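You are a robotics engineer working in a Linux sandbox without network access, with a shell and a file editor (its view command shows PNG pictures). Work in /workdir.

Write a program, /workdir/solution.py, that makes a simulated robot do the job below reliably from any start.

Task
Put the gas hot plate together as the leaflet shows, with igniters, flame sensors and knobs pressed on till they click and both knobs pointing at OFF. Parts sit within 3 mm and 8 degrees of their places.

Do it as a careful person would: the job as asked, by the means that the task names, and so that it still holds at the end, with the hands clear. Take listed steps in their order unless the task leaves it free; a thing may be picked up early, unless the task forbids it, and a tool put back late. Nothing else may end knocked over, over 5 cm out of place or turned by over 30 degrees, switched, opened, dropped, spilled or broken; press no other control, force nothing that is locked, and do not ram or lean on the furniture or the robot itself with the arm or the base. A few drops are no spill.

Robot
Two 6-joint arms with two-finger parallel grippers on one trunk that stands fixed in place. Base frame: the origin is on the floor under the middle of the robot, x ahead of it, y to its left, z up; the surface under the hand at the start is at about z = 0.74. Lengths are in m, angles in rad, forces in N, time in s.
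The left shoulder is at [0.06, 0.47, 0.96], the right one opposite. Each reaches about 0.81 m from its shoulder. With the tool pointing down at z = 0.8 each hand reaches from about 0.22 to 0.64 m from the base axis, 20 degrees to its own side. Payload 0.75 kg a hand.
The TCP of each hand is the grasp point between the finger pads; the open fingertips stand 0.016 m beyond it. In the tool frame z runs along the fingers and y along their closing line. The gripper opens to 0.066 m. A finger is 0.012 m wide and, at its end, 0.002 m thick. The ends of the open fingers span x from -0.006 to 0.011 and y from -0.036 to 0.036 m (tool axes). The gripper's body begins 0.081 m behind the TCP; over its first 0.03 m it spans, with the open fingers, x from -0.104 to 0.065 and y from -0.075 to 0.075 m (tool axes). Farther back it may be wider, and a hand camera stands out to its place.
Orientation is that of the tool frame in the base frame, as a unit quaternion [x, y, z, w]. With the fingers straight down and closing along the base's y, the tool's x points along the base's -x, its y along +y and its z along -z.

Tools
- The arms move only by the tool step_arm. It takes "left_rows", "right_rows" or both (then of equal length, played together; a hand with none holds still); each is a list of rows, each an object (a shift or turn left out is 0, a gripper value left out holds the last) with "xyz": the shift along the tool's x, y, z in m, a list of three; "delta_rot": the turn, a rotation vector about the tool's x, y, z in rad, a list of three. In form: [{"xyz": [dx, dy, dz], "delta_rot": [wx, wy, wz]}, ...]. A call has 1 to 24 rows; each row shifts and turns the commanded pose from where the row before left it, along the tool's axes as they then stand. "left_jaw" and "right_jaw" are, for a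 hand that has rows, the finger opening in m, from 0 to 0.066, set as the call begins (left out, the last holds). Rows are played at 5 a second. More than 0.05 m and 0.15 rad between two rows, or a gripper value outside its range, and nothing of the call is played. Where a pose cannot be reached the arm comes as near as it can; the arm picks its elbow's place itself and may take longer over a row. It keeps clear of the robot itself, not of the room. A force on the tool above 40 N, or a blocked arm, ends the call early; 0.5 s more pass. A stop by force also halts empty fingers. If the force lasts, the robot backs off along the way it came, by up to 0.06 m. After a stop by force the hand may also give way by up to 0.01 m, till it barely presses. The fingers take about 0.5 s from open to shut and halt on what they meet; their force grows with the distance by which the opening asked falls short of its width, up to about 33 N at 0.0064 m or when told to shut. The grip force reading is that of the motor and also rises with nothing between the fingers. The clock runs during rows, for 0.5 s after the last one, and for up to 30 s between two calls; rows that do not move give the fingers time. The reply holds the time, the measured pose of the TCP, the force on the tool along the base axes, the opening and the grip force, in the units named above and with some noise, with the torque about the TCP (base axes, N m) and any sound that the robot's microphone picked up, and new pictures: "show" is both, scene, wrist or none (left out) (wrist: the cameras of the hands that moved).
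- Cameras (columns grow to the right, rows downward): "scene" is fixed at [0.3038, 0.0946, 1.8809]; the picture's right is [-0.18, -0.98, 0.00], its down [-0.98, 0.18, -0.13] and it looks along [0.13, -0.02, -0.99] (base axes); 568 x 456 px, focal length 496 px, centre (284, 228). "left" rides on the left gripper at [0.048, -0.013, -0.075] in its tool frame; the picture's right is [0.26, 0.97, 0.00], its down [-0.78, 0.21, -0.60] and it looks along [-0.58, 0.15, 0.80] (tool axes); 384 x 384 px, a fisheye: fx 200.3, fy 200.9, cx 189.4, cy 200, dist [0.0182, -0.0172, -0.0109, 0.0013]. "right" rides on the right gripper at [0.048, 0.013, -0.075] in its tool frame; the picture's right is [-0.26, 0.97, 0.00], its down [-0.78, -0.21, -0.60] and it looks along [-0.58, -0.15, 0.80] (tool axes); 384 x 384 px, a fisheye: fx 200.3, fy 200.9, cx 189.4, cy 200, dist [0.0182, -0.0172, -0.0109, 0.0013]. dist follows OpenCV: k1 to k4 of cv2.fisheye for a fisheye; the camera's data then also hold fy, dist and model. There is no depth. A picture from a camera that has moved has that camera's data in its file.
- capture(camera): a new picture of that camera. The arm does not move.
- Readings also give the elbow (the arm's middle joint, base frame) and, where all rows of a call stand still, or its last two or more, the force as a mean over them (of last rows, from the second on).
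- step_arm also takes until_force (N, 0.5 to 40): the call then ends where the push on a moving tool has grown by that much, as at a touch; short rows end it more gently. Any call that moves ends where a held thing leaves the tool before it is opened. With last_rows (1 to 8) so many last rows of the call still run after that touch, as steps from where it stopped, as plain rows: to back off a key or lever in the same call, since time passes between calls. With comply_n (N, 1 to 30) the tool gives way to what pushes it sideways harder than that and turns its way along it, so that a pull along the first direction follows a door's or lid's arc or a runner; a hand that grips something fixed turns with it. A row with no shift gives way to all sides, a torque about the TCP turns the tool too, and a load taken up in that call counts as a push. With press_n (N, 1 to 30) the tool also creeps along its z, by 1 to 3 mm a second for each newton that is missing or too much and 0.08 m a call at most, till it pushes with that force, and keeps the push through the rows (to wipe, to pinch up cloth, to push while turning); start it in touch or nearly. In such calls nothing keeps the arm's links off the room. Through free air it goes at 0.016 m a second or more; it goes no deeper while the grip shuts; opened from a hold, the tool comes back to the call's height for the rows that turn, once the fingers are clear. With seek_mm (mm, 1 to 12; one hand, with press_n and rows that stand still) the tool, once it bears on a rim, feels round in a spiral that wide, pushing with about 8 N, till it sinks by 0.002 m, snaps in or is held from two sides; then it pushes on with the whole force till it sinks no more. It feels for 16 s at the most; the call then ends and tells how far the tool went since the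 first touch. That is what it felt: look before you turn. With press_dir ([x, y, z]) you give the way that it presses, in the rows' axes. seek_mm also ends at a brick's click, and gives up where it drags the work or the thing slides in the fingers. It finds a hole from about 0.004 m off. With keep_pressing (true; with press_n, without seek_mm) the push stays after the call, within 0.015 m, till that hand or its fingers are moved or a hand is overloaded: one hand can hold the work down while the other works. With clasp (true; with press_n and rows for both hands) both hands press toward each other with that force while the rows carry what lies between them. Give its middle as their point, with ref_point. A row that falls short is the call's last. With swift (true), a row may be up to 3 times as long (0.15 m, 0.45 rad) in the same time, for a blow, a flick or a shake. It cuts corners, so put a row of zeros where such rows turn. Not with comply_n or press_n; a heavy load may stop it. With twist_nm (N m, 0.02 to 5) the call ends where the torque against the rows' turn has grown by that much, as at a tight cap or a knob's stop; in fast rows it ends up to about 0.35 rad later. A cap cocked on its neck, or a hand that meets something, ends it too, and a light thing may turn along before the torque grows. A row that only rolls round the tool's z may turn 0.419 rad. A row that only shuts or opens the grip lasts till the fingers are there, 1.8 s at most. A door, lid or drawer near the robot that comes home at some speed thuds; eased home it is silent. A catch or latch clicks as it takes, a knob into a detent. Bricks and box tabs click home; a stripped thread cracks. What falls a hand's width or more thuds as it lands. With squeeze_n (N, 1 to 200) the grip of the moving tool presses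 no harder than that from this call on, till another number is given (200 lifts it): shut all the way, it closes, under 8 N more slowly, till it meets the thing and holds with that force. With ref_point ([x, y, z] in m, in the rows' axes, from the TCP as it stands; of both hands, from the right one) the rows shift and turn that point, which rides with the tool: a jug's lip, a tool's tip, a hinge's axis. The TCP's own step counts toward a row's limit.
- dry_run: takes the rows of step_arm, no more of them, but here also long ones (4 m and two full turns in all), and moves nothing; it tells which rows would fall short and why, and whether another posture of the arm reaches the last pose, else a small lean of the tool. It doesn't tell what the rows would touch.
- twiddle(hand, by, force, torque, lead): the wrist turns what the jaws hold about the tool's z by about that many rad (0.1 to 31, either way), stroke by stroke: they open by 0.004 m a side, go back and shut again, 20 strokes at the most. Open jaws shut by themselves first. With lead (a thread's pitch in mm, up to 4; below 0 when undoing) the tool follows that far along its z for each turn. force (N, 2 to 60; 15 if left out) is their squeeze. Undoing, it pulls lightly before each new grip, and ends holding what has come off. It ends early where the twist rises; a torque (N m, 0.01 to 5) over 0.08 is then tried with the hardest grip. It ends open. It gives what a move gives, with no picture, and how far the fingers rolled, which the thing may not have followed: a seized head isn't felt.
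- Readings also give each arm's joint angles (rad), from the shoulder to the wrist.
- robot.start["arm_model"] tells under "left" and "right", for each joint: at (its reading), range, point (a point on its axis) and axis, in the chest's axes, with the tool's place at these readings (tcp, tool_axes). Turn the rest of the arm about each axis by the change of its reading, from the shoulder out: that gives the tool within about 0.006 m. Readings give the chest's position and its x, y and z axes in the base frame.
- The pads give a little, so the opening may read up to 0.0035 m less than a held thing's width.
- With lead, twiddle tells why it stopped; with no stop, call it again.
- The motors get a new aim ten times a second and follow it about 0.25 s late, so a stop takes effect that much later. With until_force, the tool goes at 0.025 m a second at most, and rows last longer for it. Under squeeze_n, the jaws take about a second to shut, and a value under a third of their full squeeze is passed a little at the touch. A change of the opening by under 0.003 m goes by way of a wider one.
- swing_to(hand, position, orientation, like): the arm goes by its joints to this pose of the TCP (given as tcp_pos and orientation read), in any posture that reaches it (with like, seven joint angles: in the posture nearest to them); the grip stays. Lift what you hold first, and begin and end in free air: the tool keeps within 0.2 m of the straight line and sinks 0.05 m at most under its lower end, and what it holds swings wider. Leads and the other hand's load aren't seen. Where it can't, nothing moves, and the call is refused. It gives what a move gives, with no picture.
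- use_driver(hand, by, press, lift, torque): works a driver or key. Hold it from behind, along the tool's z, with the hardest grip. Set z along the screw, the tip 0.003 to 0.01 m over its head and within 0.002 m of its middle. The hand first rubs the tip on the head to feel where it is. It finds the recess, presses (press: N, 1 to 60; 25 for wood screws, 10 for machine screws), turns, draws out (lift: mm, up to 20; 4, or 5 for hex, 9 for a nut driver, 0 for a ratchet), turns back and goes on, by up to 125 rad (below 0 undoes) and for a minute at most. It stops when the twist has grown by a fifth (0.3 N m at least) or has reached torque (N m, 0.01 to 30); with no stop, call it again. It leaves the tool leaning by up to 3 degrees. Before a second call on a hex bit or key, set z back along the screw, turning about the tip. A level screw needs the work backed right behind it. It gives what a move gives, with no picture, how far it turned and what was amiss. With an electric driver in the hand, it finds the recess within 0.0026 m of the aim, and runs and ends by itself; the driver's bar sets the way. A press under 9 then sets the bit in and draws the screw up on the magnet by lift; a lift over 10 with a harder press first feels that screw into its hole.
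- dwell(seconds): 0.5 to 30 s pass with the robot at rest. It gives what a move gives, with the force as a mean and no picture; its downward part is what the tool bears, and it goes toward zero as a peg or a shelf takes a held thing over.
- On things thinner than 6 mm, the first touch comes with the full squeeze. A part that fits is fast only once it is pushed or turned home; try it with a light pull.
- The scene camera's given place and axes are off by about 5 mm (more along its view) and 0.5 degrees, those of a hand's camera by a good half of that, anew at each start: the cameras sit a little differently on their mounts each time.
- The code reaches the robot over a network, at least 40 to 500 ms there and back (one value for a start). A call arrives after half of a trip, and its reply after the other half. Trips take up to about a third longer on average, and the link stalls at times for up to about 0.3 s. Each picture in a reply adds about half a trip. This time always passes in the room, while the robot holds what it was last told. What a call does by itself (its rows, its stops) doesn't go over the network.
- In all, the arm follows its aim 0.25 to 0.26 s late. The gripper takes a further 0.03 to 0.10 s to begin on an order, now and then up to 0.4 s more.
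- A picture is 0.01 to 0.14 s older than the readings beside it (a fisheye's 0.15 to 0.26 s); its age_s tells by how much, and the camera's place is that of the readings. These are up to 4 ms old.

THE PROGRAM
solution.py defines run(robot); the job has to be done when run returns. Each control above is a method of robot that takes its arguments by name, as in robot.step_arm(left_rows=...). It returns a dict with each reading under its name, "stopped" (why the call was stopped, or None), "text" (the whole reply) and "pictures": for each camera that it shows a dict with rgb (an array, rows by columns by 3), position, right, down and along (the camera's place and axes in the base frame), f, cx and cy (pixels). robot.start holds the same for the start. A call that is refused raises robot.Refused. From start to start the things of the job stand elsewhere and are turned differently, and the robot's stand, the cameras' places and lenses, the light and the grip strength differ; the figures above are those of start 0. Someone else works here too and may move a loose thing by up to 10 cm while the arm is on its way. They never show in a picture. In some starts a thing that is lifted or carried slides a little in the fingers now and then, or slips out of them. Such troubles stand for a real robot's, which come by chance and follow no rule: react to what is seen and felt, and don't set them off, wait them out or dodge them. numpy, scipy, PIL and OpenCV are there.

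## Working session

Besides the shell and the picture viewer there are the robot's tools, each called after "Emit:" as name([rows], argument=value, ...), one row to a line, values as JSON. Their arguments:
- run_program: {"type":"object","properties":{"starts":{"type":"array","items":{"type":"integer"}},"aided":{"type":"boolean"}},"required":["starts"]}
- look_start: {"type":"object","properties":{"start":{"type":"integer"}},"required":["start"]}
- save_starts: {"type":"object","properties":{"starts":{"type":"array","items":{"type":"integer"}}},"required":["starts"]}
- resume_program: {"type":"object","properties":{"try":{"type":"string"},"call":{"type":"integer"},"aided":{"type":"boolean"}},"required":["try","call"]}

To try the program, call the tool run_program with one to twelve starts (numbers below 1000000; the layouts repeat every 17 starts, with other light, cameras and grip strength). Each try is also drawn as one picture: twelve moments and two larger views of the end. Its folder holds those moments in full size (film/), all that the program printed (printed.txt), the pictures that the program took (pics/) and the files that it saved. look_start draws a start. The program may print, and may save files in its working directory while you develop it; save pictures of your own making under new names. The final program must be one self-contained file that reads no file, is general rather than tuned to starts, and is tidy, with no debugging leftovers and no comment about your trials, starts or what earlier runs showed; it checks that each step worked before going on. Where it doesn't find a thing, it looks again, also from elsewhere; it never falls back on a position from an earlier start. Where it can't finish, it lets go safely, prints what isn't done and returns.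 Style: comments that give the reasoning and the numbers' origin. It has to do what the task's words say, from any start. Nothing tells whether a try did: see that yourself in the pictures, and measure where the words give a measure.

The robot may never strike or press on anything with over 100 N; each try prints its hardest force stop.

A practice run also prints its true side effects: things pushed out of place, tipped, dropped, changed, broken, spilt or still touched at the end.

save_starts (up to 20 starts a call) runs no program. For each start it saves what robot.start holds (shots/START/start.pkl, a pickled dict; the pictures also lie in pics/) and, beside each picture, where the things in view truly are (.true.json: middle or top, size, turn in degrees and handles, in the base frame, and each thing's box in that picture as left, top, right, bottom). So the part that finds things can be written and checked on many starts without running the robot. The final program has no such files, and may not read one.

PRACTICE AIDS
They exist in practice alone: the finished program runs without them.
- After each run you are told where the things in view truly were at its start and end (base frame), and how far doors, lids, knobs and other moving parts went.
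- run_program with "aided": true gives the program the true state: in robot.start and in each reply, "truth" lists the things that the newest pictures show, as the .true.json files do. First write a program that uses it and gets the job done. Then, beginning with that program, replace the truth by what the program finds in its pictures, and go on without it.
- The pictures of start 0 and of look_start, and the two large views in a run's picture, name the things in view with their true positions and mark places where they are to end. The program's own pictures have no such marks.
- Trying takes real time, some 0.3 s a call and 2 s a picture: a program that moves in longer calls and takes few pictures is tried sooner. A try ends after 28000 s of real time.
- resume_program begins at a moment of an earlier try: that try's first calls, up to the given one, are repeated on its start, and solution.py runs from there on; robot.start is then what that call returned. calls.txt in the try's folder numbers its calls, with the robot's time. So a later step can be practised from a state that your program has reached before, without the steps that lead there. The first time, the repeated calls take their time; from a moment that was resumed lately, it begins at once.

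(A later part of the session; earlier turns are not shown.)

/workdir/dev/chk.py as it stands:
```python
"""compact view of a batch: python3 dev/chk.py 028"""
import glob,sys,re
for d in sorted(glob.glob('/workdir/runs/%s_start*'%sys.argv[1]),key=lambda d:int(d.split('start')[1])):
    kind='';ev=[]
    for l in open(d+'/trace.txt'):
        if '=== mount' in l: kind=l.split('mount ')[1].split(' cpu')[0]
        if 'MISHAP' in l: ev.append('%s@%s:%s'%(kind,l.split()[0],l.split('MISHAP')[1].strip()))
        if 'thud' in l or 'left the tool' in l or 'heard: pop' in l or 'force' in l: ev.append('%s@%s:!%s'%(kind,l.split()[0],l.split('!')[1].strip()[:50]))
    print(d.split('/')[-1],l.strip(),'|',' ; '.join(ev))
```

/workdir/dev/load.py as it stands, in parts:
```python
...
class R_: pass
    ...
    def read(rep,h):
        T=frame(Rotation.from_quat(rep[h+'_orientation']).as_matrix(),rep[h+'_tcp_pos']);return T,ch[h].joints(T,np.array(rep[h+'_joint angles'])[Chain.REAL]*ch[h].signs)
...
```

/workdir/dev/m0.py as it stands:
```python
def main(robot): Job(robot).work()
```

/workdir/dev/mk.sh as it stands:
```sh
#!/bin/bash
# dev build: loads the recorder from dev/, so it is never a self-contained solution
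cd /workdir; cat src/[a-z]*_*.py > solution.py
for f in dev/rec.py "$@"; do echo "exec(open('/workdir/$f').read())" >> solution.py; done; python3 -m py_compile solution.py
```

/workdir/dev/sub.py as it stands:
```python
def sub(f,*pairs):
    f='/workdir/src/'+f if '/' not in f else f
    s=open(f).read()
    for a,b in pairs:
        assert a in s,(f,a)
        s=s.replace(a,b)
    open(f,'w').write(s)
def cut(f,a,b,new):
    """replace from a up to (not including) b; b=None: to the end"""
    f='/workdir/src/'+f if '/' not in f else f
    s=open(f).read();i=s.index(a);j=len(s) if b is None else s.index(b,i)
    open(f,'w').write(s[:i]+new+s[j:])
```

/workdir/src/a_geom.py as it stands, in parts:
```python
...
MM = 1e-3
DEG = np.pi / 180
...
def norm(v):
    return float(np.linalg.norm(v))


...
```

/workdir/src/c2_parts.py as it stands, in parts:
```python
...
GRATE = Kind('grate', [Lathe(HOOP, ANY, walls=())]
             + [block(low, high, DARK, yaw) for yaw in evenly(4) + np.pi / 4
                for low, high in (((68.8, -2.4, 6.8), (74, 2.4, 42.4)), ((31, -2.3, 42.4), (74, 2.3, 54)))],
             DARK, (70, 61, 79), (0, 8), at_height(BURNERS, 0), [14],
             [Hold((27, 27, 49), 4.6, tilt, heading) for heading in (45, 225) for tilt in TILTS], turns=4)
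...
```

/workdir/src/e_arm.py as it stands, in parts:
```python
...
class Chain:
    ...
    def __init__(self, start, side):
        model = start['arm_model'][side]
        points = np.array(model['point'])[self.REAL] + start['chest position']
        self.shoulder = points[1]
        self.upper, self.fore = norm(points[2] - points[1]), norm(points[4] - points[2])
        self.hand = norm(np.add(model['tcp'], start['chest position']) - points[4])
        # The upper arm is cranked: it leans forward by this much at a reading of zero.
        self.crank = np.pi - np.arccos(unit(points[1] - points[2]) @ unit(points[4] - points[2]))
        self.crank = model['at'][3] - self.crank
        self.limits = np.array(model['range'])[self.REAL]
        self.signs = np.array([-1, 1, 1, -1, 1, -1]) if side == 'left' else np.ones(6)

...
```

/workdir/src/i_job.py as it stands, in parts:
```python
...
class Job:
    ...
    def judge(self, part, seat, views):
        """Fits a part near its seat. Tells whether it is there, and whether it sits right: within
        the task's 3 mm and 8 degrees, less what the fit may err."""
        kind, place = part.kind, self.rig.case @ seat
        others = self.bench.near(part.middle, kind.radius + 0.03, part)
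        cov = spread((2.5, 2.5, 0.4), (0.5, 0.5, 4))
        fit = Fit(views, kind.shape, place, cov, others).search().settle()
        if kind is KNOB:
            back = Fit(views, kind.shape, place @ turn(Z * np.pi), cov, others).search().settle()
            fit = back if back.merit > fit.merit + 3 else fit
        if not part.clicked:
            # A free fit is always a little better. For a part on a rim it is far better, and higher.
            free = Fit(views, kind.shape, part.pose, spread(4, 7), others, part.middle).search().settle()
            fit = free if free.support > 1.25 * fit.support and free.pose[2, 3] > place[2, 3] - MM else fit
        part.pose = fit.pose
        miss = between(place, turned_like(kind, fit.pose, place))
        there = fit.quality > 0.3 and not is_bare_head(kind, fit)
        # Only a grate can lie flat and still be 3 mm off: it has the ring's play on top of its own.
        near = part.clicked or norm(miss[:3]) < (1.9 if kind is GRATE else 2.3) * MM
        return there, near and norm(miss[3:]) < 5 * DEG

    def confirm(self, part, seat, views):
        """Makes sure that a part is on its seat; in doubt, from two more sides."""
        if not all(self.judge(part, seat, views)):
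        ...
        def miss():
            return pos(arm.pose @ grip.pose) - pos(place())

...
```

Emit:
run_program(starts=[100,101,102,103,104,105,106,107])

```text
start 100: the program ran to its end; ended at 846 s after 393 calls; force stops 0; side effects: none; picture: runs/030_start100/film.png
truly, at the start (base frame, m): chrome drip ring middle [0.326, 0.293, 0.759], turned 175.0 degrees; large burner head middle [0.34, 0.17, 0.764], turned -90.0 degrees; large burner cap middle [0.33, -0.028, 0.759], turned -48.0 degrees; iron grate middle [0.549, 0.347, 0.779], turned -95.0 degrees; chrome drip ring middle [0.335, -0.294, 0.759], turned -34.0 degrees; small burner head middle [0.34, -0.15, 0.764], turned -90.0 degrees; small burner cap middle [0.306, 0.094, 0.759], turned -2.0 degrees; iron grate middle [0.603, -0.307, 0.779], turned -26.0 degrees; white igniter middle [0.296, 0.042, 0.766], turned 57.0 degrees; copper flame sensor middle [0.42, 0.393, 0.766], turned -7.0 degrees; burner knob middle [0.305, 0.419, 0.763], turned 89.0 degrees; white igniter middle [0.289, -0.094, 0.766], turned -172.0 degrees; copper flame sensor middle [0.361, -0.423, 0.754], turned 47.0 degrees; burner knob middle [0.276, -0.433, 0.751], turned -125.0 degrees; hot plate case middle [0.505, 0.01, 0.791], turned -90.0 degrees; hot plate job board middle [0.45, 0.01, 0.748], turned -90.0 degrees
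truly, at the end (base frame, m): chrome drip ring middle [0.515, 0.105, 0.821], turned -155.0 degrees; large burner head middle [0.517, 0.105, 0.832], turned -105.0 degrees; large burner cap middle [0.517, 0.106, 0.845], turned -19.0 degrees; iron grate middle [0.517, 0.105, 0.841], turned -90.0 degrees; chrome drip ring middle [0.517, -0.085, 0.821], turned -1.0 degrees; small burner head middle [0.517, -0.085, 0.832], turned -58.0 degrees; small burner cap middle [0.517, -0.085, 0.845], turned -31.0 degrees; iron grate middle [0.517, -0.085, 0.841], turned 1.0 degrees; white igniter middle [0.483, 0.105, 0.833], turned 87.0 degrees; burner knob middle [0.434, 0.04, 0.828], turned -90.0 degrees; white igniter middle [0.487, -0.085, 0.833], turned 142.0 degrees; copper flame sensor middle [0.547, -0.085, 0.834], turned -28.0 degrees; burner knob middle [0.434, -0.02, 0.828], turned -91.0 degrees
drip ring: it does not sit right
knob: it slid off the pin
The hot plate is put together.

start 101: the program ran to its end; ended at 782 s after 342 calls; force stops 0; side effects: none; picture: runs/030_start101/film.png
truly, at the start (base frame, m): chrome drip ring middle [0.41, 0.24, 0.759], turned -90.0 degrees; large burner head middle [0.326, 0.055, 0.76], turned 156.0 degrees; large burner cap middle [0.39, -0.118, 0.759], turned -90.0 degrees; iron grate middle [0.603, 0.325, 0.779], turned -95.0 degrees; chrome drip ring middle [0.41, -0.32, 0.759], turned -90.0 degrees; small burner head middle [0.39, -0.2, 0.764], turned -90.0 degrees; small burner cap middle [0.323, -0.199, 0.753], turned -25.0 degrees; iron grate middle [0.58, -0.326, 0.779], turned -90.0 degrees; white igniter middle [0.313, -0.025, 0.754], turned -171.0 degrees; copper flame sensor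 middle [0.428, 0.375, 0.766], turned -84.0 degrees; burner knob middle [0.353, 0.38, 0.763], turned 139.0 degrees; white igniter middle [0.339, -0.139, 0.766], turned -115.0 degrees; copper flame sensor middle [0.467, -0.421, 0.766], turned 56.0 degrees; burner knob middle [0.343, -0.437, 0.763], turned 83.0 degrees; hot plate job board middle [0.5, -0.04, 0.748], turned -90.0 degrees; hot plate case middle [0.555, -0.04, 0.791], turned -90.0 degrees
truly, at the end (base frame, m): chrome drip ring middle [0.566, 0.056, 0.821], turned -91.0 degrees; large burner head middle [0.566, 0.056, 0.832], turned -62.0 degrees; large burner cap middle [0.566, 0.055, 0.845], turned -75.0 degrees; iron grate middle [0.567, 0.056, 0.841], turned -90.0 degrees; chrome drip ring middle [0.567, -0.135, 0.821], turned -32.0 degrees; small burner head middle [0.567, -0.134, 0.832], turned -44.0 degrees; small burner cap middle [0.567, -0.134, 0.845], turned -148.0 degrees; iron grate middle [0.567, -0.135, 0.841], turned -89.0 degrees; white igniter middle [0.533, 0.055, 0.833], turned -127.0 degrees; burner knob middle [0.484, -0.01, 0.828], turned -88.0 degrees; white igniter middle [0.537, -0.135, 0.833], turned -158.0 degrees; copper flame sensor middle [0.597, -0.135, 0.834], turned 11.0 degrees; burner knob middle [0.484, -0.07, 0.828], turned -89.0 degrees
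The hot plate is put together.

start 102: the program ran to its end; ended at 850 s after 361 calls; force stops 0; side effects: none; picture: runs/030_start102/film.png
truly, at the start (base frame, m): chrome drip ring middle [0.41, 0.29, 0.759], turned -90.0 degrees; large burner head middle [0.359, 0.16, 0.764], turned 162.0 degrees; large burner cap middle [0.367, -0.013, 0.759], turned -75.0 degrees; iron grate middle [0.654, 0.359, 0.779], turned -19.0 degrees; chrome drip ring middle [0.368, -0.272, 0.759], turned 38.0 degrees; small burner head middle [0.322, -0.146, 0.756], turned -89.0 degrees; small burner cap middle [0.378, 0.071, 0.759], turned -136.0 degrees; iron grate middle [0.633, -0.301, 0.779], turned 17.0 degrees; white igniter middle [0.311, 0.029, 0.754], turned 7.0 degrees; copper flame sensor middle [0.455, 0.412, 0.766], turned 25.0 degrees; burner knob middle [0.325, 0.389, 0.759], turned 97.0 degrees; white igniter middle [0.307, -0.04, 0.754], turned 81.0 degrees; copper flame sensor middle [0.522, -0.351, 0.766], turned -77.0 degrees; burner knob middle [0.419, -0.427, 0.758], turned -75.0 degrees; hot plate job board middle [0.5, 0.01, 0.748], turned -90.0 degrees; hot plate case middle [0.555, 0.01, 0.791], turned -90.0 degrees
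truly, at the end (base frame, m): chrome drip ring middle [0.566, 0.106, 0.821], turned -37.0 degrees; large burner head middle [0.567, 0.106, 0.832], turned -149.0 degrees; large burner cap middle [0.567, 0.106, 0.845], turned -60.0 degrees; iron grate middle [0.567, 0.106, 0.841], turned -90.0 degrees; chrome drip ring middle [0.567, -0.084, 0.821], turned 129.0 degrees; small burner cap middle [0.566, -0.084, 0.845], turned -152.0 degrees; iron grate middle [0.566, -0.084, 0.841], turned 1.0 degrees; white igniter middle [0.533, 0.105, 0.833], turned 39.0 degrees; burner knob middle [0.484, 0.04, 0.828], turned -90.0 degrees; white igniter middle [0.537, -0.085, 0.833], turned 23.0 degrees; burner knob middle [0.484, -0.02, 0.828], turned -87.0 degrees
knob: it is not where it was
The hot plate is put together.

start 103: the program ran to its end; ended at 783 s after 316 calls; force stops 0; side effects: none; picture: runs/030_start103/film.png
truly, at the start (base frame, m): chrome drip ring middle [0.41, 0.24, 0.759], turned -90.0 degrees; large burner head middle [0.336, 0.119, 0.764], turned 18.0 degrees; large burner cap middle [0.405, -0.126, 0.759], turned -173.0 degrees; iron grate middle [0.635, 0.276, 0.779], turned -147.0 degrees; chrome drip ring middle [0.41, -0.32, 0.759], turned -90.0 degrees; small burner head middle [0.324, -0.166, 0.757], turned 81.0 degrees; small burner cap middle [0.354, 0.01, 0.759], turned 144.0 degrees; iron grate middle [0.617, -0.336, 0.779], turned -114.0 degrees; white igniter middle [0.423, -0.024, 0.766], turned 12.0 degrees; copper flame sensor middle [0.468, 0.381, 0.766], turned 26.0 degrees; burner knob middle [0.366, 0.355, 0.763], turned -139.0 degrees; white igniter middle [0.319, -0.064, 0.745], turned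 -93.0 degrees; copper flame sensor middle [0.465, -0.478, 0.754], turned -163.0 degrees; burner knob middle [0.351, -0.438, 0.763], turned 129.0 degrees; hot plate job board middle [0.5, -0.04, 0.748], turned -90.0 degrees; hot plate case middle [0.555, -0.04, 0.791], turned -90.0 degrees
truly, at the end (base frame, m): chrome drip ring middle [0.568, 0.054, 0.821], turned 179.0 degrees; large burner head middle [0.567, 0.054, 0.832], turned -28.0 degrees; large burner cap middle [0.567, 0.054, 0.845], turned -142.0 degrees; iron grate middle [0.567, 0.055, 0.841], turned 179.0 degrees; chrome drip ring middle [0.566, -0.136, 0.821], turned -134.0 degrees; small burner head middle [0.567, -0.135, 0.832], turned -102.0 degrees; small burner cap middle [0.566, -0.135, 0.845], turned 113.0 degrees; iron grate middle [0.567, -0.134, 0.841], turned -90.0 degrees; white igniter middle [0.533, 0.055, 0.833], turned -2.0 degrees; burner knob middle [0.484, -0.01, 0.828], turned -90.0 degrees; white igniter middle [0.537, -0.135, 0.833], turned 110.0 degrees; copper flame sensor middle [0.597, -0.135, 0.834], turned 122.0 degrees; burner knob middle [0.484, -0.07, 0.828], turned -89.0 degrees
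The hot plate is put together.

start 104: the program ran to its end; ended at 732 s after 353 calls; force stops 0; side effects: none; picture: runs/030_start104/film.png
truly, at the start (base frame, m): chrome drip ring middle [0.331, 0.245, 0.759], turned 92.0 degrees; large burner head middle [0.363, 0.135, 0.764], turned -5.0 degrees; large burner cap middle [0.357, -0.102, 0.759], turned 41.0 degrees; iron grate middle [0.53, 0.246, 0.779], turned -90.0 degrees; chrome drip ring middle [0.36, -0.32, 0.759], turned -90.0 degrees; small burner head middle [0.34, -0.2, 0.764], turned -90.0 degrees; small burner cap middle [0.311, 0.031, 0.759], turned 167.0 degrees; iron grate middle [0.612, -0.361, 0.779], turned -169.0 degrees; white igniter middle [0.384, 0.024, 0.766], turned 172.0 degrees; copper flame sensor middle [0.421, 0.302, 0.766], turned -62.0 degrees; burner knob middle [0.321, 0.358, 0.763], turned -27.0 degrees; white igniter middle [0.293, -0.1, 0.766], turned 26.0 degrees; burner knob middle [0.319, -0.433, 0.763], turned -30.0 degrees; hot plate case middle [0.505, -0.04, 0.791], turned -90.0 degrees; hot plate job board middle [0.45, -0.04, 0.748], turned -90.0 degrees
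truly, at the end (base frame, m): chrome drip ring middle [0.517, 0.055, 0.821], turned 33.0 degrees; large burner head middle [0.517, 0.056, 0.832], turned -47.0 degrees; large burner cap middle [0.517, 0.056, 0.845], turned 28.0 degrees; iron grate middle [0.518, 0.055, 0.841], turned -90.0 degrees; chrome drip ring middle [0.517, -0.136, 0.821], turned -62.0 degrees; small burner head middle [0.516, -0.135, 0.832], turned -75.0 degrees; small burner cap middle [0.516, -0.135, 0.845], turned 137.0 degrees; iron grate middle [0.517, -0.135, 0.841], turned -179.0 degrees; white igniter middle [0.483, 0.055, 0.833], turned 141.0 degrees; burner knob middle [0.434, -0.01, 0.828], turned -89.0 degrees; white igniter middle [0.487, -0.135, 0.833], turned -19.0 degrees; copper flame sensor middle [0.547, -0.135, 0.834], turned -48.0 degrees; burner knob middle [0.434, -0.07, 0.828], turned -89.0 degrees
large cap: the fingers met something
The hot plate is put together.

start 105: the program ran to its end; ended at 1081 s after 533 calls; force stops 0; side effects: none; picture: runs/030_start105/film.png
truly, at the start (base frame, m): chrome drip ring middle [0.36, 0.29, 0.759], turned -90.0 degrees; large burner head middle [0.354, 0.155, 0.764], turned 77.0 degrees; large burner cap middle [0.34, -0.068, 0.759], turned -90.0 degrees; iron grate middle [0.576, 0.326, 0.779], turned 107.0 degrees; chrome drip ring middle [0.36, -0.27, 0.759], turned -90.0 degrees; small burner head middle [0.465, -0.35, 0.764], turned -84.0 degrees; small burner cap middle [0.276, 0.037, 0.755], turned -101.0 degrees; iron grate middle [0.61, -0.333, 0.779], turned -151.0 degrees; white igniter middle [0.346, 0.073, 0.766], turned 11.0 degrees; copper flame sensor middle [0.438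, 0.396, 0.766], turned -123.0 degrees; burner knob middle [0.336, 0.399, 0.763], turned -72.0 degrees; white igniter middle [0.297, -0.011, 0.766], turned -164.0 degrees; copper flame sensor middle [0.403, -0.397, 0.766], turned -149.0 degrees; burner knob middle [0.288, -0.373, 0.763], turned -73.0 degrees; hot plate case middle [0.505, 0.01, 0.791], turned -90.0 degrees; hot plate job board middle [0.45, 0.01, 0.748], turned -90.0 degrees
truly, at the end (base frame, m): chrome drip ring middle [0.517, 0.106, 0.821], turned -71.0 degrees; large burner head middle [0.517, 0.105, 0.832], turned 46.0 degrees; large burner cap middle [0.516, 0.105, 0.845], turned -79.0 degrees; iron grate middle [0.518, 0.105, 0.841], turned 90.0 degrees; chrome drip ring middle [0.516, -0.086, 0.821], turned -112.0 degrees; small burner head middle [0.517, -0.085, 0.832], turned -56.0 degrees; small burner cap middle [0.516, -0.086, 0.845], turned 107.0 degrees; iron grate middle [0.518, -0.085, 0.841], turned -90.0 degrees; white igniter middle [0.483, 0.105, 0.833], turned 26.0 degrees; burner knob middle [0.434, 0.04, 0.828], turned -91.0 degrees; white igniter middle [0.487, -0.085, 0.833], turned 160.0 degrees; burner knob middle [0.434, -0.02, 0.828], turned -91.0 degrees
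flame sensor: it slid off the pin
flame sensor: it slid off the pin
drip ring: it has moved
drip ring: it does not sit right
large cap: the way was cut short
small cap: the fingers met something
grate: it left the fingers
grate: it is not where it was
knob: it does not sit right
The hot plate is put together.

start 106: the program ran to its end; ended at 753 s after 330 calls; force stops 0; side effects: none; picture: runs/030_start106/film.png
truly, at the start (base frame, m): chrome drip ring middle [0.36, 0.29, 0.759], turned -90.0 degrees; large burner head middle [0.34, 0.17, 0.764], turned -90.0 degrees; large burner cap middle [0.34, -0.068, 0.759], turned -90.0 degrees; iron grate middle [0.586, 0.347, 0.779], turned -150.0 degrees; chrome drip ring middle [0.411, -0.258, 0.759], turned 179.0 degrees; small burner head middle [0.41, -0.367, 0.764], turned -4.0 degrees; small burner cap middle [0.286, 0.045, 0.759], turned -46.0 degrees; iron grate middle [0.61, -0.296, 0.779], turned 163.0 degrees; white igniter middle [0.355, 0.091, 0.766], turned 162.0 degrees; burner knob middle [0.397, 0.395, 0.763], turned 144.0 degrees; white igniter middle [0.38, 0.003, 0.766], turned 73.0 degrees; burner knob middle [0.289, -0.383, 0.763], turned -106.0 degrees; hot plate case middle [0.505, 0.01, 0.791], turned -90.0 degrees; hot plate job board middle [0.45, 0.01, 0.748], turned -90.0 degrees
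truly, at the end (base frame, m): chrome drip ring middle [0.517, 0.105, 0.821], turned -63.0 degrees; large burner head middle [0.517, 0.105, 0.832], turned -104.0 degrees; large burner cap middle [0.517, 0.105, 0.845], turned -90.0 degrees; iron grate middle [0.518, 0.105, 0.841], turned 179.0 degrees; chrome drip ring middle [0.516, -0.085, 0.821], turned 162.0 degrees; small burner head middle [0.517, -0.085, 0.832], turned 71.0 degrees; small burner cap middle [0.517, -0.085, 0.845], turned -93.0 degrees; iron grate middle [0.517, -0.085, 0.841], turned -179.0 degrees; white igniter middle [0.483, 0.105, 0.833], turned 162.0 degrees; burner knob middle [0.434, 0.04, 0.828], turned -92.0 degrees; white igniter middle [0.487, -0.085, 0.833], turned 89.0 degrees; burner knob middle [0.434, -0.02, 0.828], turned -88.0 degrees
The hot plate is put together.

start 107: the program ran to its end; ended at 889 s after 338 calls; force stops 0; side effects: none; picture: runs/030_start107/film.png
truly, at the start (base frame, m): chrome drip ring middle [0.383, 0.364, 0.759], turned -176.0 degrees; large burner head middle [0.371, 0.156, 0.764], turned 96.0 degrees; large burner cap middle [0.342, -0.03, 0.759], turned -122.0 degrees; iron grate middle [0.601, 0.386, 0.779], turned -84.0 degrees; chrome drip ring middle [0.364, -0.161, 0.759], turned -2.0 degrees; small burner head middle [0.425, -0.409, 0.752], turned 6.0 degrees; small burner cap middle [0.34, 0.068, 0.759], turned -76.0 degrees; iron grate middle [0.634, -0.297, 0.779], turned -14.0 degrees; copper flame sensor middle [0.47, 0.444, 0.766], turned 154.0 degrees; burner knob middle [0.357, 0.466, 0.763], turned -13.0 degrees; white igniter middle [0.385, 0.038, 0.766], turned -90.0 degrees; copper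 flame sensor middle [0.495, -0.305, 0.766], turned 81.0 degrees; burner knob middle [0.339, -0.328, 0.763], turned 148.0 degrees; hot plate job board middle [0.5, 0.06, 0.748], turned -90.0 degrees; hot plate case middle [0.555, 0.06, 0.791], turned -90.0 degrees
truly, at the end (base frame, m): chrome drip ring middle [0.567, 0.156, 0.821], turned -143.0 degrees; large burner head middle [0.566, 0.155, 0.832], turned 83.0 degrees; large burner cap middle [0.566, 0.155, 0.845], turned -89.0 degrees; iron grate middle [0.567, 0.155, 0.841], turned -90.0 degrees; chrome drip ring middle [0.566, -0.035, 0.821], turned -80.0 degrees; small burner head middle [0.567, -0.035, 0.832], turned -35.0 degrees; small burner cap middle [0.566, -0.034, 0.845], turned -122.0 degrees; iron grate middle [0.567, -0.036, 0.841], turned 0.0 degrees; white igniter middle [0.533, 0.155, 0.833], turned 112.0 degrees; burner knob middle [0.484, 0.09, 0.828], turned -90.0 degrees; white igniter middle [0.537, -0.035, 0.833], turned -149.0 degrees; burner knob middle [0.484, 0.03, 0.828], turned -90.0 degrees
grate: the way was cut short
The hot plate is put together.
```

View /workdir/runs/030_start105/film.png

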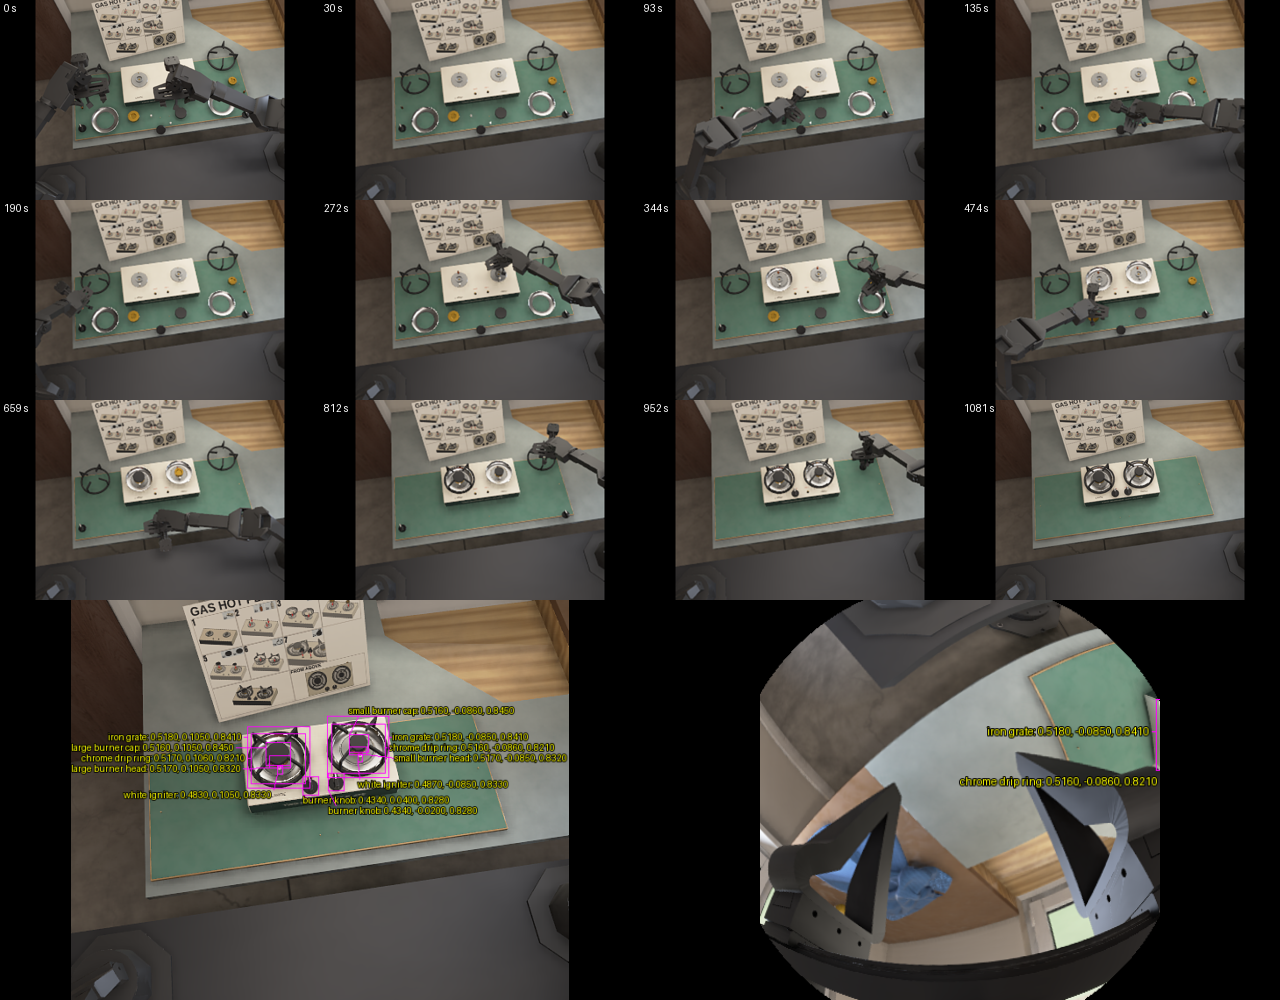

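```bash
cd /workdir && cp solution.py dev/solution_030.py && head -c 600 runs/030_start105/calls.txt; grep -c . runs/030_start105/calls.txt; grep -iE "thud|left the tool|pop" runs/030_start10*/calls.txt | cut -c1-200 | head
```

```text
1 3.0 s swing_to
2 5.4 s swing_to
3 5.5 s capture
4 10.8 s step_arm
5 13.1 s step_arm
6 16.4 s step_arm
7 19.2 s step_arm
8 22.9 s step_arm
9 25.8 s step_arm
10 30.4 s step_arm
11 34.9 s step_arm
12 37.1 s step_arm
13 40.6 s step_arm
14 43.3 s step_arm
15 47.0 s step_arm
16 49.9 s step_arm
17 81.6 s step_arm
18 86.8 s step_arm
19 88.9 s step_arm
20 89.8 s step_arm
21 91.4 s step_arm
22 92.6 s step_arm
23 93.8 s step_arm
24 95.2 s step_arm
25 97.0 s step_arm
26 99.9 s step_arm
27 101.8 s step_arm
28 103.0 s step_arm
29 104.3 s step_arm
30 105.5 s step_arm
31 106.3 s step_arm
32 107.8 s step_arm533
```

```bash
cd /workdir && python3 - <<'E'
exec(open('dev/sub.py').read())
sub('e_arm.py',("""        self.limits = np.array(model['range'])[self.REAL]
""",""))
sub('i_job.py',('''        # Only a grate can lie flat and still be 3 mm off: it has the ring's play on top of its own.
        near = part.clicked or norm(miss[:3]) < (1.9 if kind is GRATE else 2.3) * MM
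        return there, near and norm(miss[3:]) < 5 * DEG
''','''        # Only a grate can lie flat and still be 3 mm off: it has the ring's play on top of its own.
        # A part that has passed once is taken up again only if it has clearly moved since.
        limit = 2.7 if part.seat is not None else 1.9 if kind is GRATE else 2.3
        off = norm([*miss[:2], max(miss[2], 0)])    # it can't lie deeper than its seat
        return there, (part.clicked or off < limit * MM) and norm(miss[3:]) < 5 * DEG
'''))
E
grep -n "limits" dev/*.py | head -3; dev/mk.sh dev/m0.py
```

```text
dev/solution_030.py:639:        self.limits = np.array(model['range'])[self.REAL]
```

Emit:
run_program(starts=[108,109,110,111,112,113,114,115])

```text
start 108: the program ran to its end; ended at 838 s after 363 calls; force stops 0; side effects: none; picture: runs/031_start108/film.png
truly, at the start (base frame, m): chrome drip ring middle [0.41, 0.34, 0.759], turned -90.0 degrees; large burner head middle [0.323, 0.227, 0.758], turned 172.0 degrees; large burner cap middle [0.39, -0.018, 0.759], turned -90.0 degrees; iron grate middle [0.61, 0.362, 0.779], turned 75.0 degrees; chrome drip ring middle [0.41, -0.22, 0.759], turned -90.0 degrees; small burner head middle [0.39, -0.1, 0.764], turned -90.0 degrees; small burner cap middle [0.416, 0.223, 0.759], turned -115.0 degrees; iron grate middle [0.58, -0.226, 0.779], turned -90.0 degrees; white igniter middle [0.343, 0.073, 0.766], turned 46.0 degrees; burner knob middle [0.388, 0.456, 0.763], turned 167.0 degrees; white igniter middle [0.405, 0.056, 0.766], turned -41.0 degrees; copper flame sensor middle [0.537, -0.331, 0.766], turned -62.0 degrees; burner knob middle [0.323, -0.361, 0.759], turned 172.0 degrees; hot plate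 case middle [0.555, 0.06, 0.791], turned -90.0 degrees; hot plate job board middle [0.5, 0.06, 0.748], turned -90.0 degrees
truly, at the end (base frame, m): chrome drip ring middle [0.566, 0.155, 0.821], turned -137.0 degrees; large burner head middle [0.566, 0.155, 0.832], turned -36.0 degrees; large burner cap middle [0.566, 0.155, 0.845], turned -89.0 degrees; iron grate middle [0.567, 0.156, 0.841], turned 1.0 degrees; chrome drip ring middle [0.565, -0.035, 0.821], turned -179.0 degrees; small burner head middle [0.567, -0.035, 0.832], turned -43.0 degrees; small burner cap middle [0.567, -0.034, 0.845], turned -174.0 degrees; iron grate middle [0.567, -0.035, 0.841], turned -90.0 degrees; white igniter middle [0.533, 0.155, 0.833], turned 76.0 degrees; burner knob middle [0.484, 0.09, 0.828], turned -91.0 degrees; white igniter middle [0.537, -0.035, 0.833], turned -71.0 degrees; burner knob middle [0.484, 0.03, 0.828], turned -90.0 degrees
drip ring: it does not sit right
drip ring: it is not where it was
The hot plate is put together.

start 109: the program ran to its end; ended at 819 s after 331 calls; force stops 0; side effects: none; picture: runs/031_start109/film.png
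truly, at the start (base frame, m): chrome drip ring middle [0.36, 0.29, 0.759], turned -90.0 degrees; large burner head middle [0.34, 0.17, 0.764], turned -90.0 degrees; large burner cap middle [0.351, -0.05, 0.759], turned 168.0 degrees; iron grate middle [0.597, 0.359, 0.779], turned 115.0 degrees; chrome drip ring middle [0.345, -0.271, 0.759], turned -107.0 degrees; small burner head middle [0.368, -0.145, 0.764], turned 37.0 degrees; small burner cap middle [0.276, 0.094, 0.755], turned 106.0 degrees; iron grate middle [0.601, -0.279, 0.779], turned 84.0 degrees; white igniter middle [0.269, -0.002, 0.754], turned 121.0 degrees; copper flame sensor middle [0.433, 0.397, 0.766], turned -25.0 degrees; burner knob middle [0.382, 0.39, 0.763], turned 116.0 degrees; white igniter middle [0.27, -0.054, 0.745], turned 91.0 degrees; copper flame sensor middle [0.453, -0.311, 0.766], turned -76.0 degrees; burner knob middle [0.404, -0.41, 0.763], turned -70.0 degrees; hot plate case middle [0.505, 0.01, 0.791], turned -90.0 degrees; hot plate job board middle [0.45, 0.01, 0.748], turned -90.0 degrees
truly, at the end (base frame, m): chrome drip ring middle [0.516, 0.106, 0.821], turned -84.0 degrees; large burner head middle [0.516, 0.105, 0.832], turned -73.0 degrees; large burner cap middle [0.516, 0.106, 0.845], turned 169.0 degrees; iron grate middle [0.517, 0.105, 0.841], turned 90.0 degrees; chrome drip ring middle [0.516, -0.086, 0.821], turned -123.0 degrees; small burner head middle [0.517, -0.085, 0.832], turned 68.0 degrees; small burner cap middle [0.517, -0.086, 0.845], turned -41.0 degrees; iron grate middle [0.517, -0.085, 0.841], turned 90.0 degrees; white igniter middle [0.483, 0.105, 0.833], turned -119.0 degrees; copper flame sensor middle [0.551, 0.105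, 0.834], turned -102.0 degrees; burner knob middle [0.434, 0.04, 0.828], turned -91.0 degrees; white igniter middle [0.487, -0.085, 0.833], turned 15.0 degrees; burner knob middle [0.434, -0.02, 0.828], turned -89.0 degrees
The hot plate is put together.

start 110: the program ran to its end; ended at 1035 s after 416 calls; force stops 0; side effects: none; picture: runs/031_start110/film.png
truly, at the start (base frame, m): chrome drip ring middle [0.36, 0.34, 0.759], turned -90.0 degrees; large burner head middle [0.308, 0.204, 0.764], turned -40.0 degrees; large burner cap middle [0.34, -0.018, 0.759], turned -90.0 degrees; iron grate middle [0.546, 0.38, 0.779], turned 93.0 degrees; chrome drip ring middle [0.36, -0.22, 0.759], turned -90.0 degrees; small burner head middle [0.34, -0.1, 0.764], turned -90.0 degrees; small burner cap middle [0.276, 0.069, 0.755], turned 151.0 degrees; iron grate middle [0.53, -0.226, 0.779], turned -90.0 degrees; white igniter middle [0.27, 0.144, 0.745], turned 86.0 degrees; copper flame sensor middle [0.434, 0.441, 0.766], turned 58.0 degrees; burner knob middle [0.312, 0.449, 0.763], turned -89.0 degrees; white igniter middle [0.272, 0.005, 0.754], turned 111.0 degrees; copper flame sensor middle [0.5, -0.352, 0.766], turned 37.0 degrees; burner knob middle [0.405, -0.34, 0.763], turned 48.0 degrees; hot plate case middle [0.505, 0.06, 0.791], turned -90.0 degrees; hot plate job board middle [0.45, 0.06, 0.748], turned -90.0 degrees
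truly, at the end (base frame, m): chrome drip ring middle [0.516, 0.154, 0.821], turned -101.0 degrees; large burner head middle [0.517, 0.155, 0.832], turned 5.0 degrees; large burner cap middle [0.516, 0.155, 0.845], turned -76.0 degrees; iron grate middle [0.517, 0.154, 0.841], turned 89.0 degrees; chrome drip ring middle [0.516, -0.036, 0.821], turned -13.0 degrees; small burner head middle [0.517, -0.034, 0.832], turned -65.0 degrees; small burner cap middle [0.517, -0.034, 0.845], turned -72.0 degrees; iron grate middle [0.517, -0.036, 0.841], turned -90.0 degrees; white igniter middle [0.431, 0.065, 0.828], turned -116.0 degrees; copper flame sensor middle [0.551, 0.155, 0.834], turned 59.0 degrees; burner knob middle [0.434, 0.09, 0.828], turned -91.0 degrees; white igniter middle [0.487, -0.035, 0.833], turned 33.0 degrees; copper flame sensor middle [0.547, -0.035, 0.834], turned -7.0 degrees; burner knob middle [0.434, 0.03, 0.828], turned -91.0 degrees
igniter: it is not where it was
igniter: it is not where it was
igniter: no hold reaches it
igniter: the fingers missed it
igniter: it is not where it was
igniter: no hold reaches it
The hot plate is put together.

start 111: the program ran to its end; ended at 907 s after 387 calls; force stops 0; side effects: none; picture: runs/031_start111/film.png
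truly, at the start (base frame, m): chrome drip ring middle [0.364, 0.237, 0.759], turned 167.0 degrees; large burner head middle [0.39, 0.12, 0.764], turned -90.0 degrees; large burner cap middle [0.593, -0.277, 0.759], turned 57.0 degrees; iron grate middle [0.58, 0.246, 0.779], turned -90.0 degrees; chrome drip ring middle [0.41, -0.32, 0.759], turned -90.0 degrees; small burner head middle [0.42, -0.132, 0.764], turned -98.0 degrees; small burner cap middle [0.39, 0.038, 0.759], turned -90.0 degrees; iron grate middle [0.624, -0.429, 0.777], turned 79.0 degrees; burner knob middle [0.346, 0.349, 0.763], turned -1.0 degrees; white igniter middle [0.412, -0.038, 0.766], turned 103.0 degrees; burner knob middle [0.324, -0.479, 0.751], turned 15.0 degrees; hot plate case middle [0.555, -0.04, 0.791], turned -90.0 degrees; hot plate job board middle [0.5, -0.04, 0.748], turned -90.0 degrees
truly, at the end (base frame, m): chrome drip ring middle [0.566, 0.055, 0.821], turned -143.0 degrees; large burner head middle [0.567, 0.055, 0.832], turned -137.0 degrees; large burner cap middle [0.567, 0.055, 0.845], turned -33.0 degrees; iron grate middle [0.568, 0.055, 0.841], turned -91.0 degrees; chrome drip ring middle [0.565, -0.135, 0.821], turned -134.0 degrees; small burner head middle [0.567, -0.135, 0.832], turned -83.0 degrees; small burner cap middle [0.568, -0.134, 0.845], turned -104.0 degrees; iron grate middle [0.567, -0.135, 0.841], turned 90.0 degrees; white igniter middle [0.533, 0.055, 0.833], turned -130.0 degrees; burner knob middle [0.484, -0.01, 0.828], turned -89.0 degrees; white igniter middle [0.537, -0.135, 0.833], turned 101.0 degrees; copper flame sensor middle [0.597, -0.135, 0.834], turned -110.0 degrees; burner knob middle [0.484, -0.07, 0.828],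 turned -89.0 degrees
The hot plate is put together.

start 112: the program ran to its end; ended at 971 s after 399 calls; force stops 0; side effects: none; picture: runs/031_start112/film.png
truly, at the start (base frame, m): chrome drip ring middle [0.436, 0.299, 0.759], turned -98.0 degrees; large burner head middle [0.39, 0.17, 0.764], turned -90.0 degrees; large burner cap middle [0.409, -0.023, 0.759], turned -174.0 degrees; iron grate middle [0.645, 0.368, 0.779], turned 134.0 degrees; chrome drip ring middle [0.41, -0.27, 0.759], turned -90.0 degrees; small burner head middle [0.499, -0.449, 0.752], turned -6.0 degrees; small burner cap middle [0.351, 0.071, 0.759], turned 176.0 degrees; iron grate middle [0.649, -0.344, 0.779], turned 47.0 degrees; white igniter middle [0.318, -0.053, 0.745], turned -90.0 degrees; burner knob middle [0.365, 0.42, 0.763], turned 27.0 degrees; white igniter middle [0.339, -0.109, 0.766], turned -72.0 degrees; copper flame sensor middle [0.445, -0.352, 0.766], turned 77.0 degrees; burner knob middle [0.326, -0.414, 0.759], turned 30.0 degrees; hot plate job board middle [0.5, 0.01, 0.748], turned -90.0 degrees; hot plate case middle [0.555, 0.01, 0.791], turned -90.0 degrees
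truly, at the end (base frame, m): chrome drip ring middle [0.566, 0.106, 0.821], turned -162.0 degrees; large burner head middle [0.567, 0.104, 0.832], turned -103.0 degrees; large burner cap middle [0.567, 0.104, 0.845], turned 158.0 degrees; iron grate middle [0.567, 0.105, 0.841], turned 90.0 degrees; chrome drip ring middle [0.566, -0.086, 0.821], turned -11.0 degrees; small burner cap middle [0.566, -0.085, 0.845], turned 161.0 degrees; iron grate middle [0.567, -0.085, 0.841], turned 91.0 degrees; white igniter middle [0.533, 0.105, 0.833], turned -5.0 degrees; burner knob middle [0.484, 0.04, 0.828], turned -90.0 degrees; white igniter middle [0.537, -0.085, 0.833], turned -71.0 degrees; burner knob middle [0.484, -0.02, 0.828], turned -91.0 degrees
igniter: it did not click
flame sensor: it slid off the pin
large cap: it is not where it was
grate: it is not where it was
knob: the fingers met something
The hot plate is put together.

start 113: the program ran to its end; ended at 739 s after 330 calls; force stops 0; side effects: none; picture: runs/031_start113/film.png
truly, at the start (base frame, m): chrome drip ring middle [0.36, 0.24, 0.759], turned -90.0 degrees; large burner head middle [0.293, 0.116, 0.764], turned -54.0 degrees; large burner cap middle [0.29, -0.196, 0.759], turned -104.0 degrees; iron grate middle [0.586, 0.298, 0.779], turned 162.0 degrees; chrome drip ring middle [0.36, -0.32, 0.759], turned -90.0 degrees; small burner head middle [0.368, -0.186, 0.764], turned -170.0 degrees; small burner cap middle [0.34, 0.038, 0.759], turned -90.0 degrees; iron grate middle [0.56, -0.382, 0.779], turned -64.0 degrees; white igniter middle [0.384, 0.065, 0.766], turned 56.0 degrees; copper flame sensor middle [0.462, 0.364, 0.766], turned -96.0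 degrees; burner knob middle [0.35, 0.355, 0.763], turned -115.0 degrees; white igniter middle [0.354, -0.04, 0.766], turned 96.0 degrees; copper flame sensor middle [0.416, -0.405, 0.766], turned -100.0 degrees; burner knob middle [0.329, -0.457, 0.763], turned -110.0 degrees; hot plate case middle [0.505, -0.04, 0.791], turned -90.0 degrees; hot plate job board middle [0.45, -0.04, 0.748], turned -90.0 degrees
truly, at the end (base frame, m): chrome drip ring middle [0.518, 0.054, 0.821], turned -151.0 degrees; large burner head middle [0.517, 0.055, 0.832], turned -8.0 degrees; large burner cap middle [0.517, 0.054, 0.845], turned 34.0 degrees; iron grate middle [0.517, 0.056, 0.841], turned 90.0 degrees; chrome drip ring middle [0.516, -0.135, 0.821], turned -63.0 degrees; small burner head middle [0.516, -0.135, 0.832], turned -145.0 degrees; small burner cap middle [0.516, -0.135, 0.845], turned -104.0 degrees; iron grate middle [0.517, -0.135, 0.841], turned 1.0 degrees; white igniter middle [0.483, 0.055, 0.833], turned 26.0 degrees; burner knob middle [0.434, -0.01, 0.828], turned -90.0 degrees; white igniter middle [0.487, -0.135, 0.833], turned 81.0 degrees; copper flame sensor middle [0.547, -0.135, 0.834], turned -70.0 degrees; burner knob middle [0.434, -0.07, 0.828], turned -89.0 degrees
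large cap: it caught on a rim
The hot plate is put together.

start 114: the program ran to its end; ended at 737 s after 311 calls; force stops 0; side effects: none; picture: runs/031_start114/film.png
truly, at the start (base frame, m): chrome drip ring middle [0.33, 0.344, 0.759], turned 75.0 degrees; large burner head middle [0.293, 0.209, 0.764], turned 153.0 degrees; large burner cap middle [0.306, 0.003, 0.759], turned -179.0 degrees; iron grate middle [0.554, 0.339, 0.779], turned -91.0 degrees; chrome drip ring middle [0.36, -0.22, 0.759], turned -90.0 degrees; small burner head middle [0.34, -0.1, 0.764], turned -90.0 degrees; small burner cap middle [0.34, 0.138, 0.759], turned -90.0 degrees; iron grate middle [0.55, -0.232, 0.779], turned -171.0 degrees; white igniter middle [0.38, 0.123, 0.766], turned -89.0 degrees; copper flame sensor middle [0.454, 0.37, 0.766], turned 34.0 degrees; burner knob middle [0.303, 0.475, 0.763], turned -33.0 degrees; white igniter middle [0.369, 0.032, 0.766], turned -120.0 degrees; copper flame sensor middle [0.401, -0.36, 0.766], turned 41.0 degrees; burner knob middle [0.357, -0.36, 0.763], turned -151.0 degrees; hot plate case middle [0.505, 0.06, 0.791], turned -90.0 degrees; hot plate job board middle [0.45, 0.06, 0.748], turned -90.0 degrees
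truly, at the end (base frame, m): chrome drip ring middle [0.517, 0.155, 0.821], turned 63.0 degrees; large burner head middle [0.517, 0.155, 0.832], turned 138.0 degrees; large burner cap middle [0.516, 0.155, 0.845], turned -149.0 degrees; iron grate middle [0.516, 0.155, 0.841], turned -90.0 degrees; chrome drip ring middle [0.517, -0.036, 0.821], turned -27.0 degrees; small burner head middle [0.516, -0.035, 0.832], turned -60.0 degrees; small burner cap middle [0.517, -0.035, 0.845], turned -103.0 degrees; iron grate middle [0.517, -0.036, 0.841], turned -180.0 degrees; white igniter middle [0.483, 0.155, 0.833], turned -118.0 degrees; copper flame sensor middle [0.551, 0.155, 0.834], turned 19.0 degrees; burner knob middle [0.434, 0.09, 0.828], turned -91.0 degrees; white igniter middle [0.487, -0.035, 0.833], turned -120.0 degrees; copper flame sensor middle [0.547, -0.035, 0.834], turned 130.0 degrees; burner knob middle [0.434, 0.03, 0.828], turned -93.0 degrees
grate: it is not where it was
The hot plate is put together.

start 115: the program ran to its end; ended at 1904 s after 621 calls; force stops 0; side effects: none; picture: runs/031_start115/film.png
truly, at the start (base frame, m): chrome drip ring middle [0.46, 0.29, 0.759], turned -90.0 degrees; large burner head middle [0.394, 0.16, 0.764], turned 5.0 degrees; large burner cap middle [0.44, -0.068, 0.759], turned -90.0 degrees; iron grate middle [0.651, 0.332, 0.779], turned 8.0 degrees; chrome drip ring middle [0.46, -0.27, 0.759], turned -90.0 degrees; small burner head middle [0.401, -0.133, 0.764], turned 94.0 degrees; small burner cap middle [0.44, 0.088, 0.759], turned -90.0 degrees; iron grate middle [0.68, -0.345, 0.779], turned 5.0 degrees; white igniter middle [0.397, 0.106, 0.766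], turned 81.0 degrees; copper flame sensor middle [0.469, 0.406, 0.766], turned -31.0 degrees; burner knob middle [0.375, 0.396, 0.759], turned -75.0 degrees; white igniter middle [0.39, 0.0, 0.766], turned -46.0 degrees; burner knob middle [0.409, -0.386, 0.763], turned -29.0 degrees; hot plate job board middle [0.55, 0.01, 0.748], turned -90.0 degrees; hot plate case middle [0.605, 0.01, 0.791], turned -90.0 degrees
truly, at the end (base frame, m): chrome drip ring middle [0.616, 0.106, 0.821], turned -14.0 degrees; large burner head middle [0.617, 0.105, 0.832], turned -29.0 degrees; large burner cap middle [0.616, 0.105, 0.845], turned -77.0 degrees; iron grate middle [0.617, 0.106, 0.841], turned 0.0 degrees; chrome drip ring middle [0.616, -0.086, 0.821], turned -164.0 degrees; small burner cap middle [0.617, -0.085, 0.845], turned -104.0 degrees; iron grate middle [0.615, -0.086, 0.841], turned 0.0 degrees; white igniter middle [0.583, 0.105, 0.833], turned 143.0 degrees; copper flame sensor middle [0.651, 0.105, 0.834], turned -136.0 degrees; burner knob middle [0.375, 0.396, 0.759], turned -75.0 degrees; burner knob middle [0.409, -0.386, 0.763], turned -29.0 degrees
large head: the way was cut short
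grate: it is not where it was
grate: it does not sit right
grate: it does not sit right
grate: it caught on a rim
grate: it caught on a rim
grate: it does not sit right
grate: it does not sit right
grate: the fingers met something
grate: the way was cut short
grate: it is not where it was
Not on: grate, knob, knob
```

```bash
cd /workdir && python3 dev/chk.py 031
```

```text
031_start108 363 end cpu 86 | drip ring 95@136:it does not sit right ; drip ring -95@161:it is not where it was
031_start109 331 end cpu 74 | 
031_start110 416 end cpu 180 | igniter 95@41:it is not where it was ; igniter -95@65:it is not where it was ; igniter -95@71:no hold reaches it ; igniter -95@101:the fingers missed it ; igniter -95@105:it is not where it was ; igniter -95@125:no hold reaches it ; igniter -95@143:!heard: pop
031_start111 387 end cpu 80 | 
031_start112 399 end cpu 93 | igniter 95@35:it did not click ; flame sensor -95@121:it slid off the pin ; large cap 95@240:it is not where it was ; grate -95@313:it is not where it was ; knob -30@369:the fingers met something
031_start113 330 end cpu 75 | large cap 95@185:it caught on a rim
031_start114 311 end cpu 78 | grate 95@216:it is not where it was
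031_start115 621 end cpu 652 | large head 95@164:!stopped in row 7 (left hand): the held thing left  ; large head 95@164:the way was cut short ; grate 95@263:it is not where it was ; grate -95@322:it does not sit right ; grate -95@354:it does not sit right ; grate -95@376:it caught on a rim ; grate -95@387:it caught on a rim ; grate -95@406:it does not sit right ; grate -95@433:it does not sit right ; grate -95@444:the fingers met something ; grate -95@456:!stopped in row 7 (right hand): the held thing left ; grate -95@456:the way was cut short ; grate -95@555:it is not where it was
```

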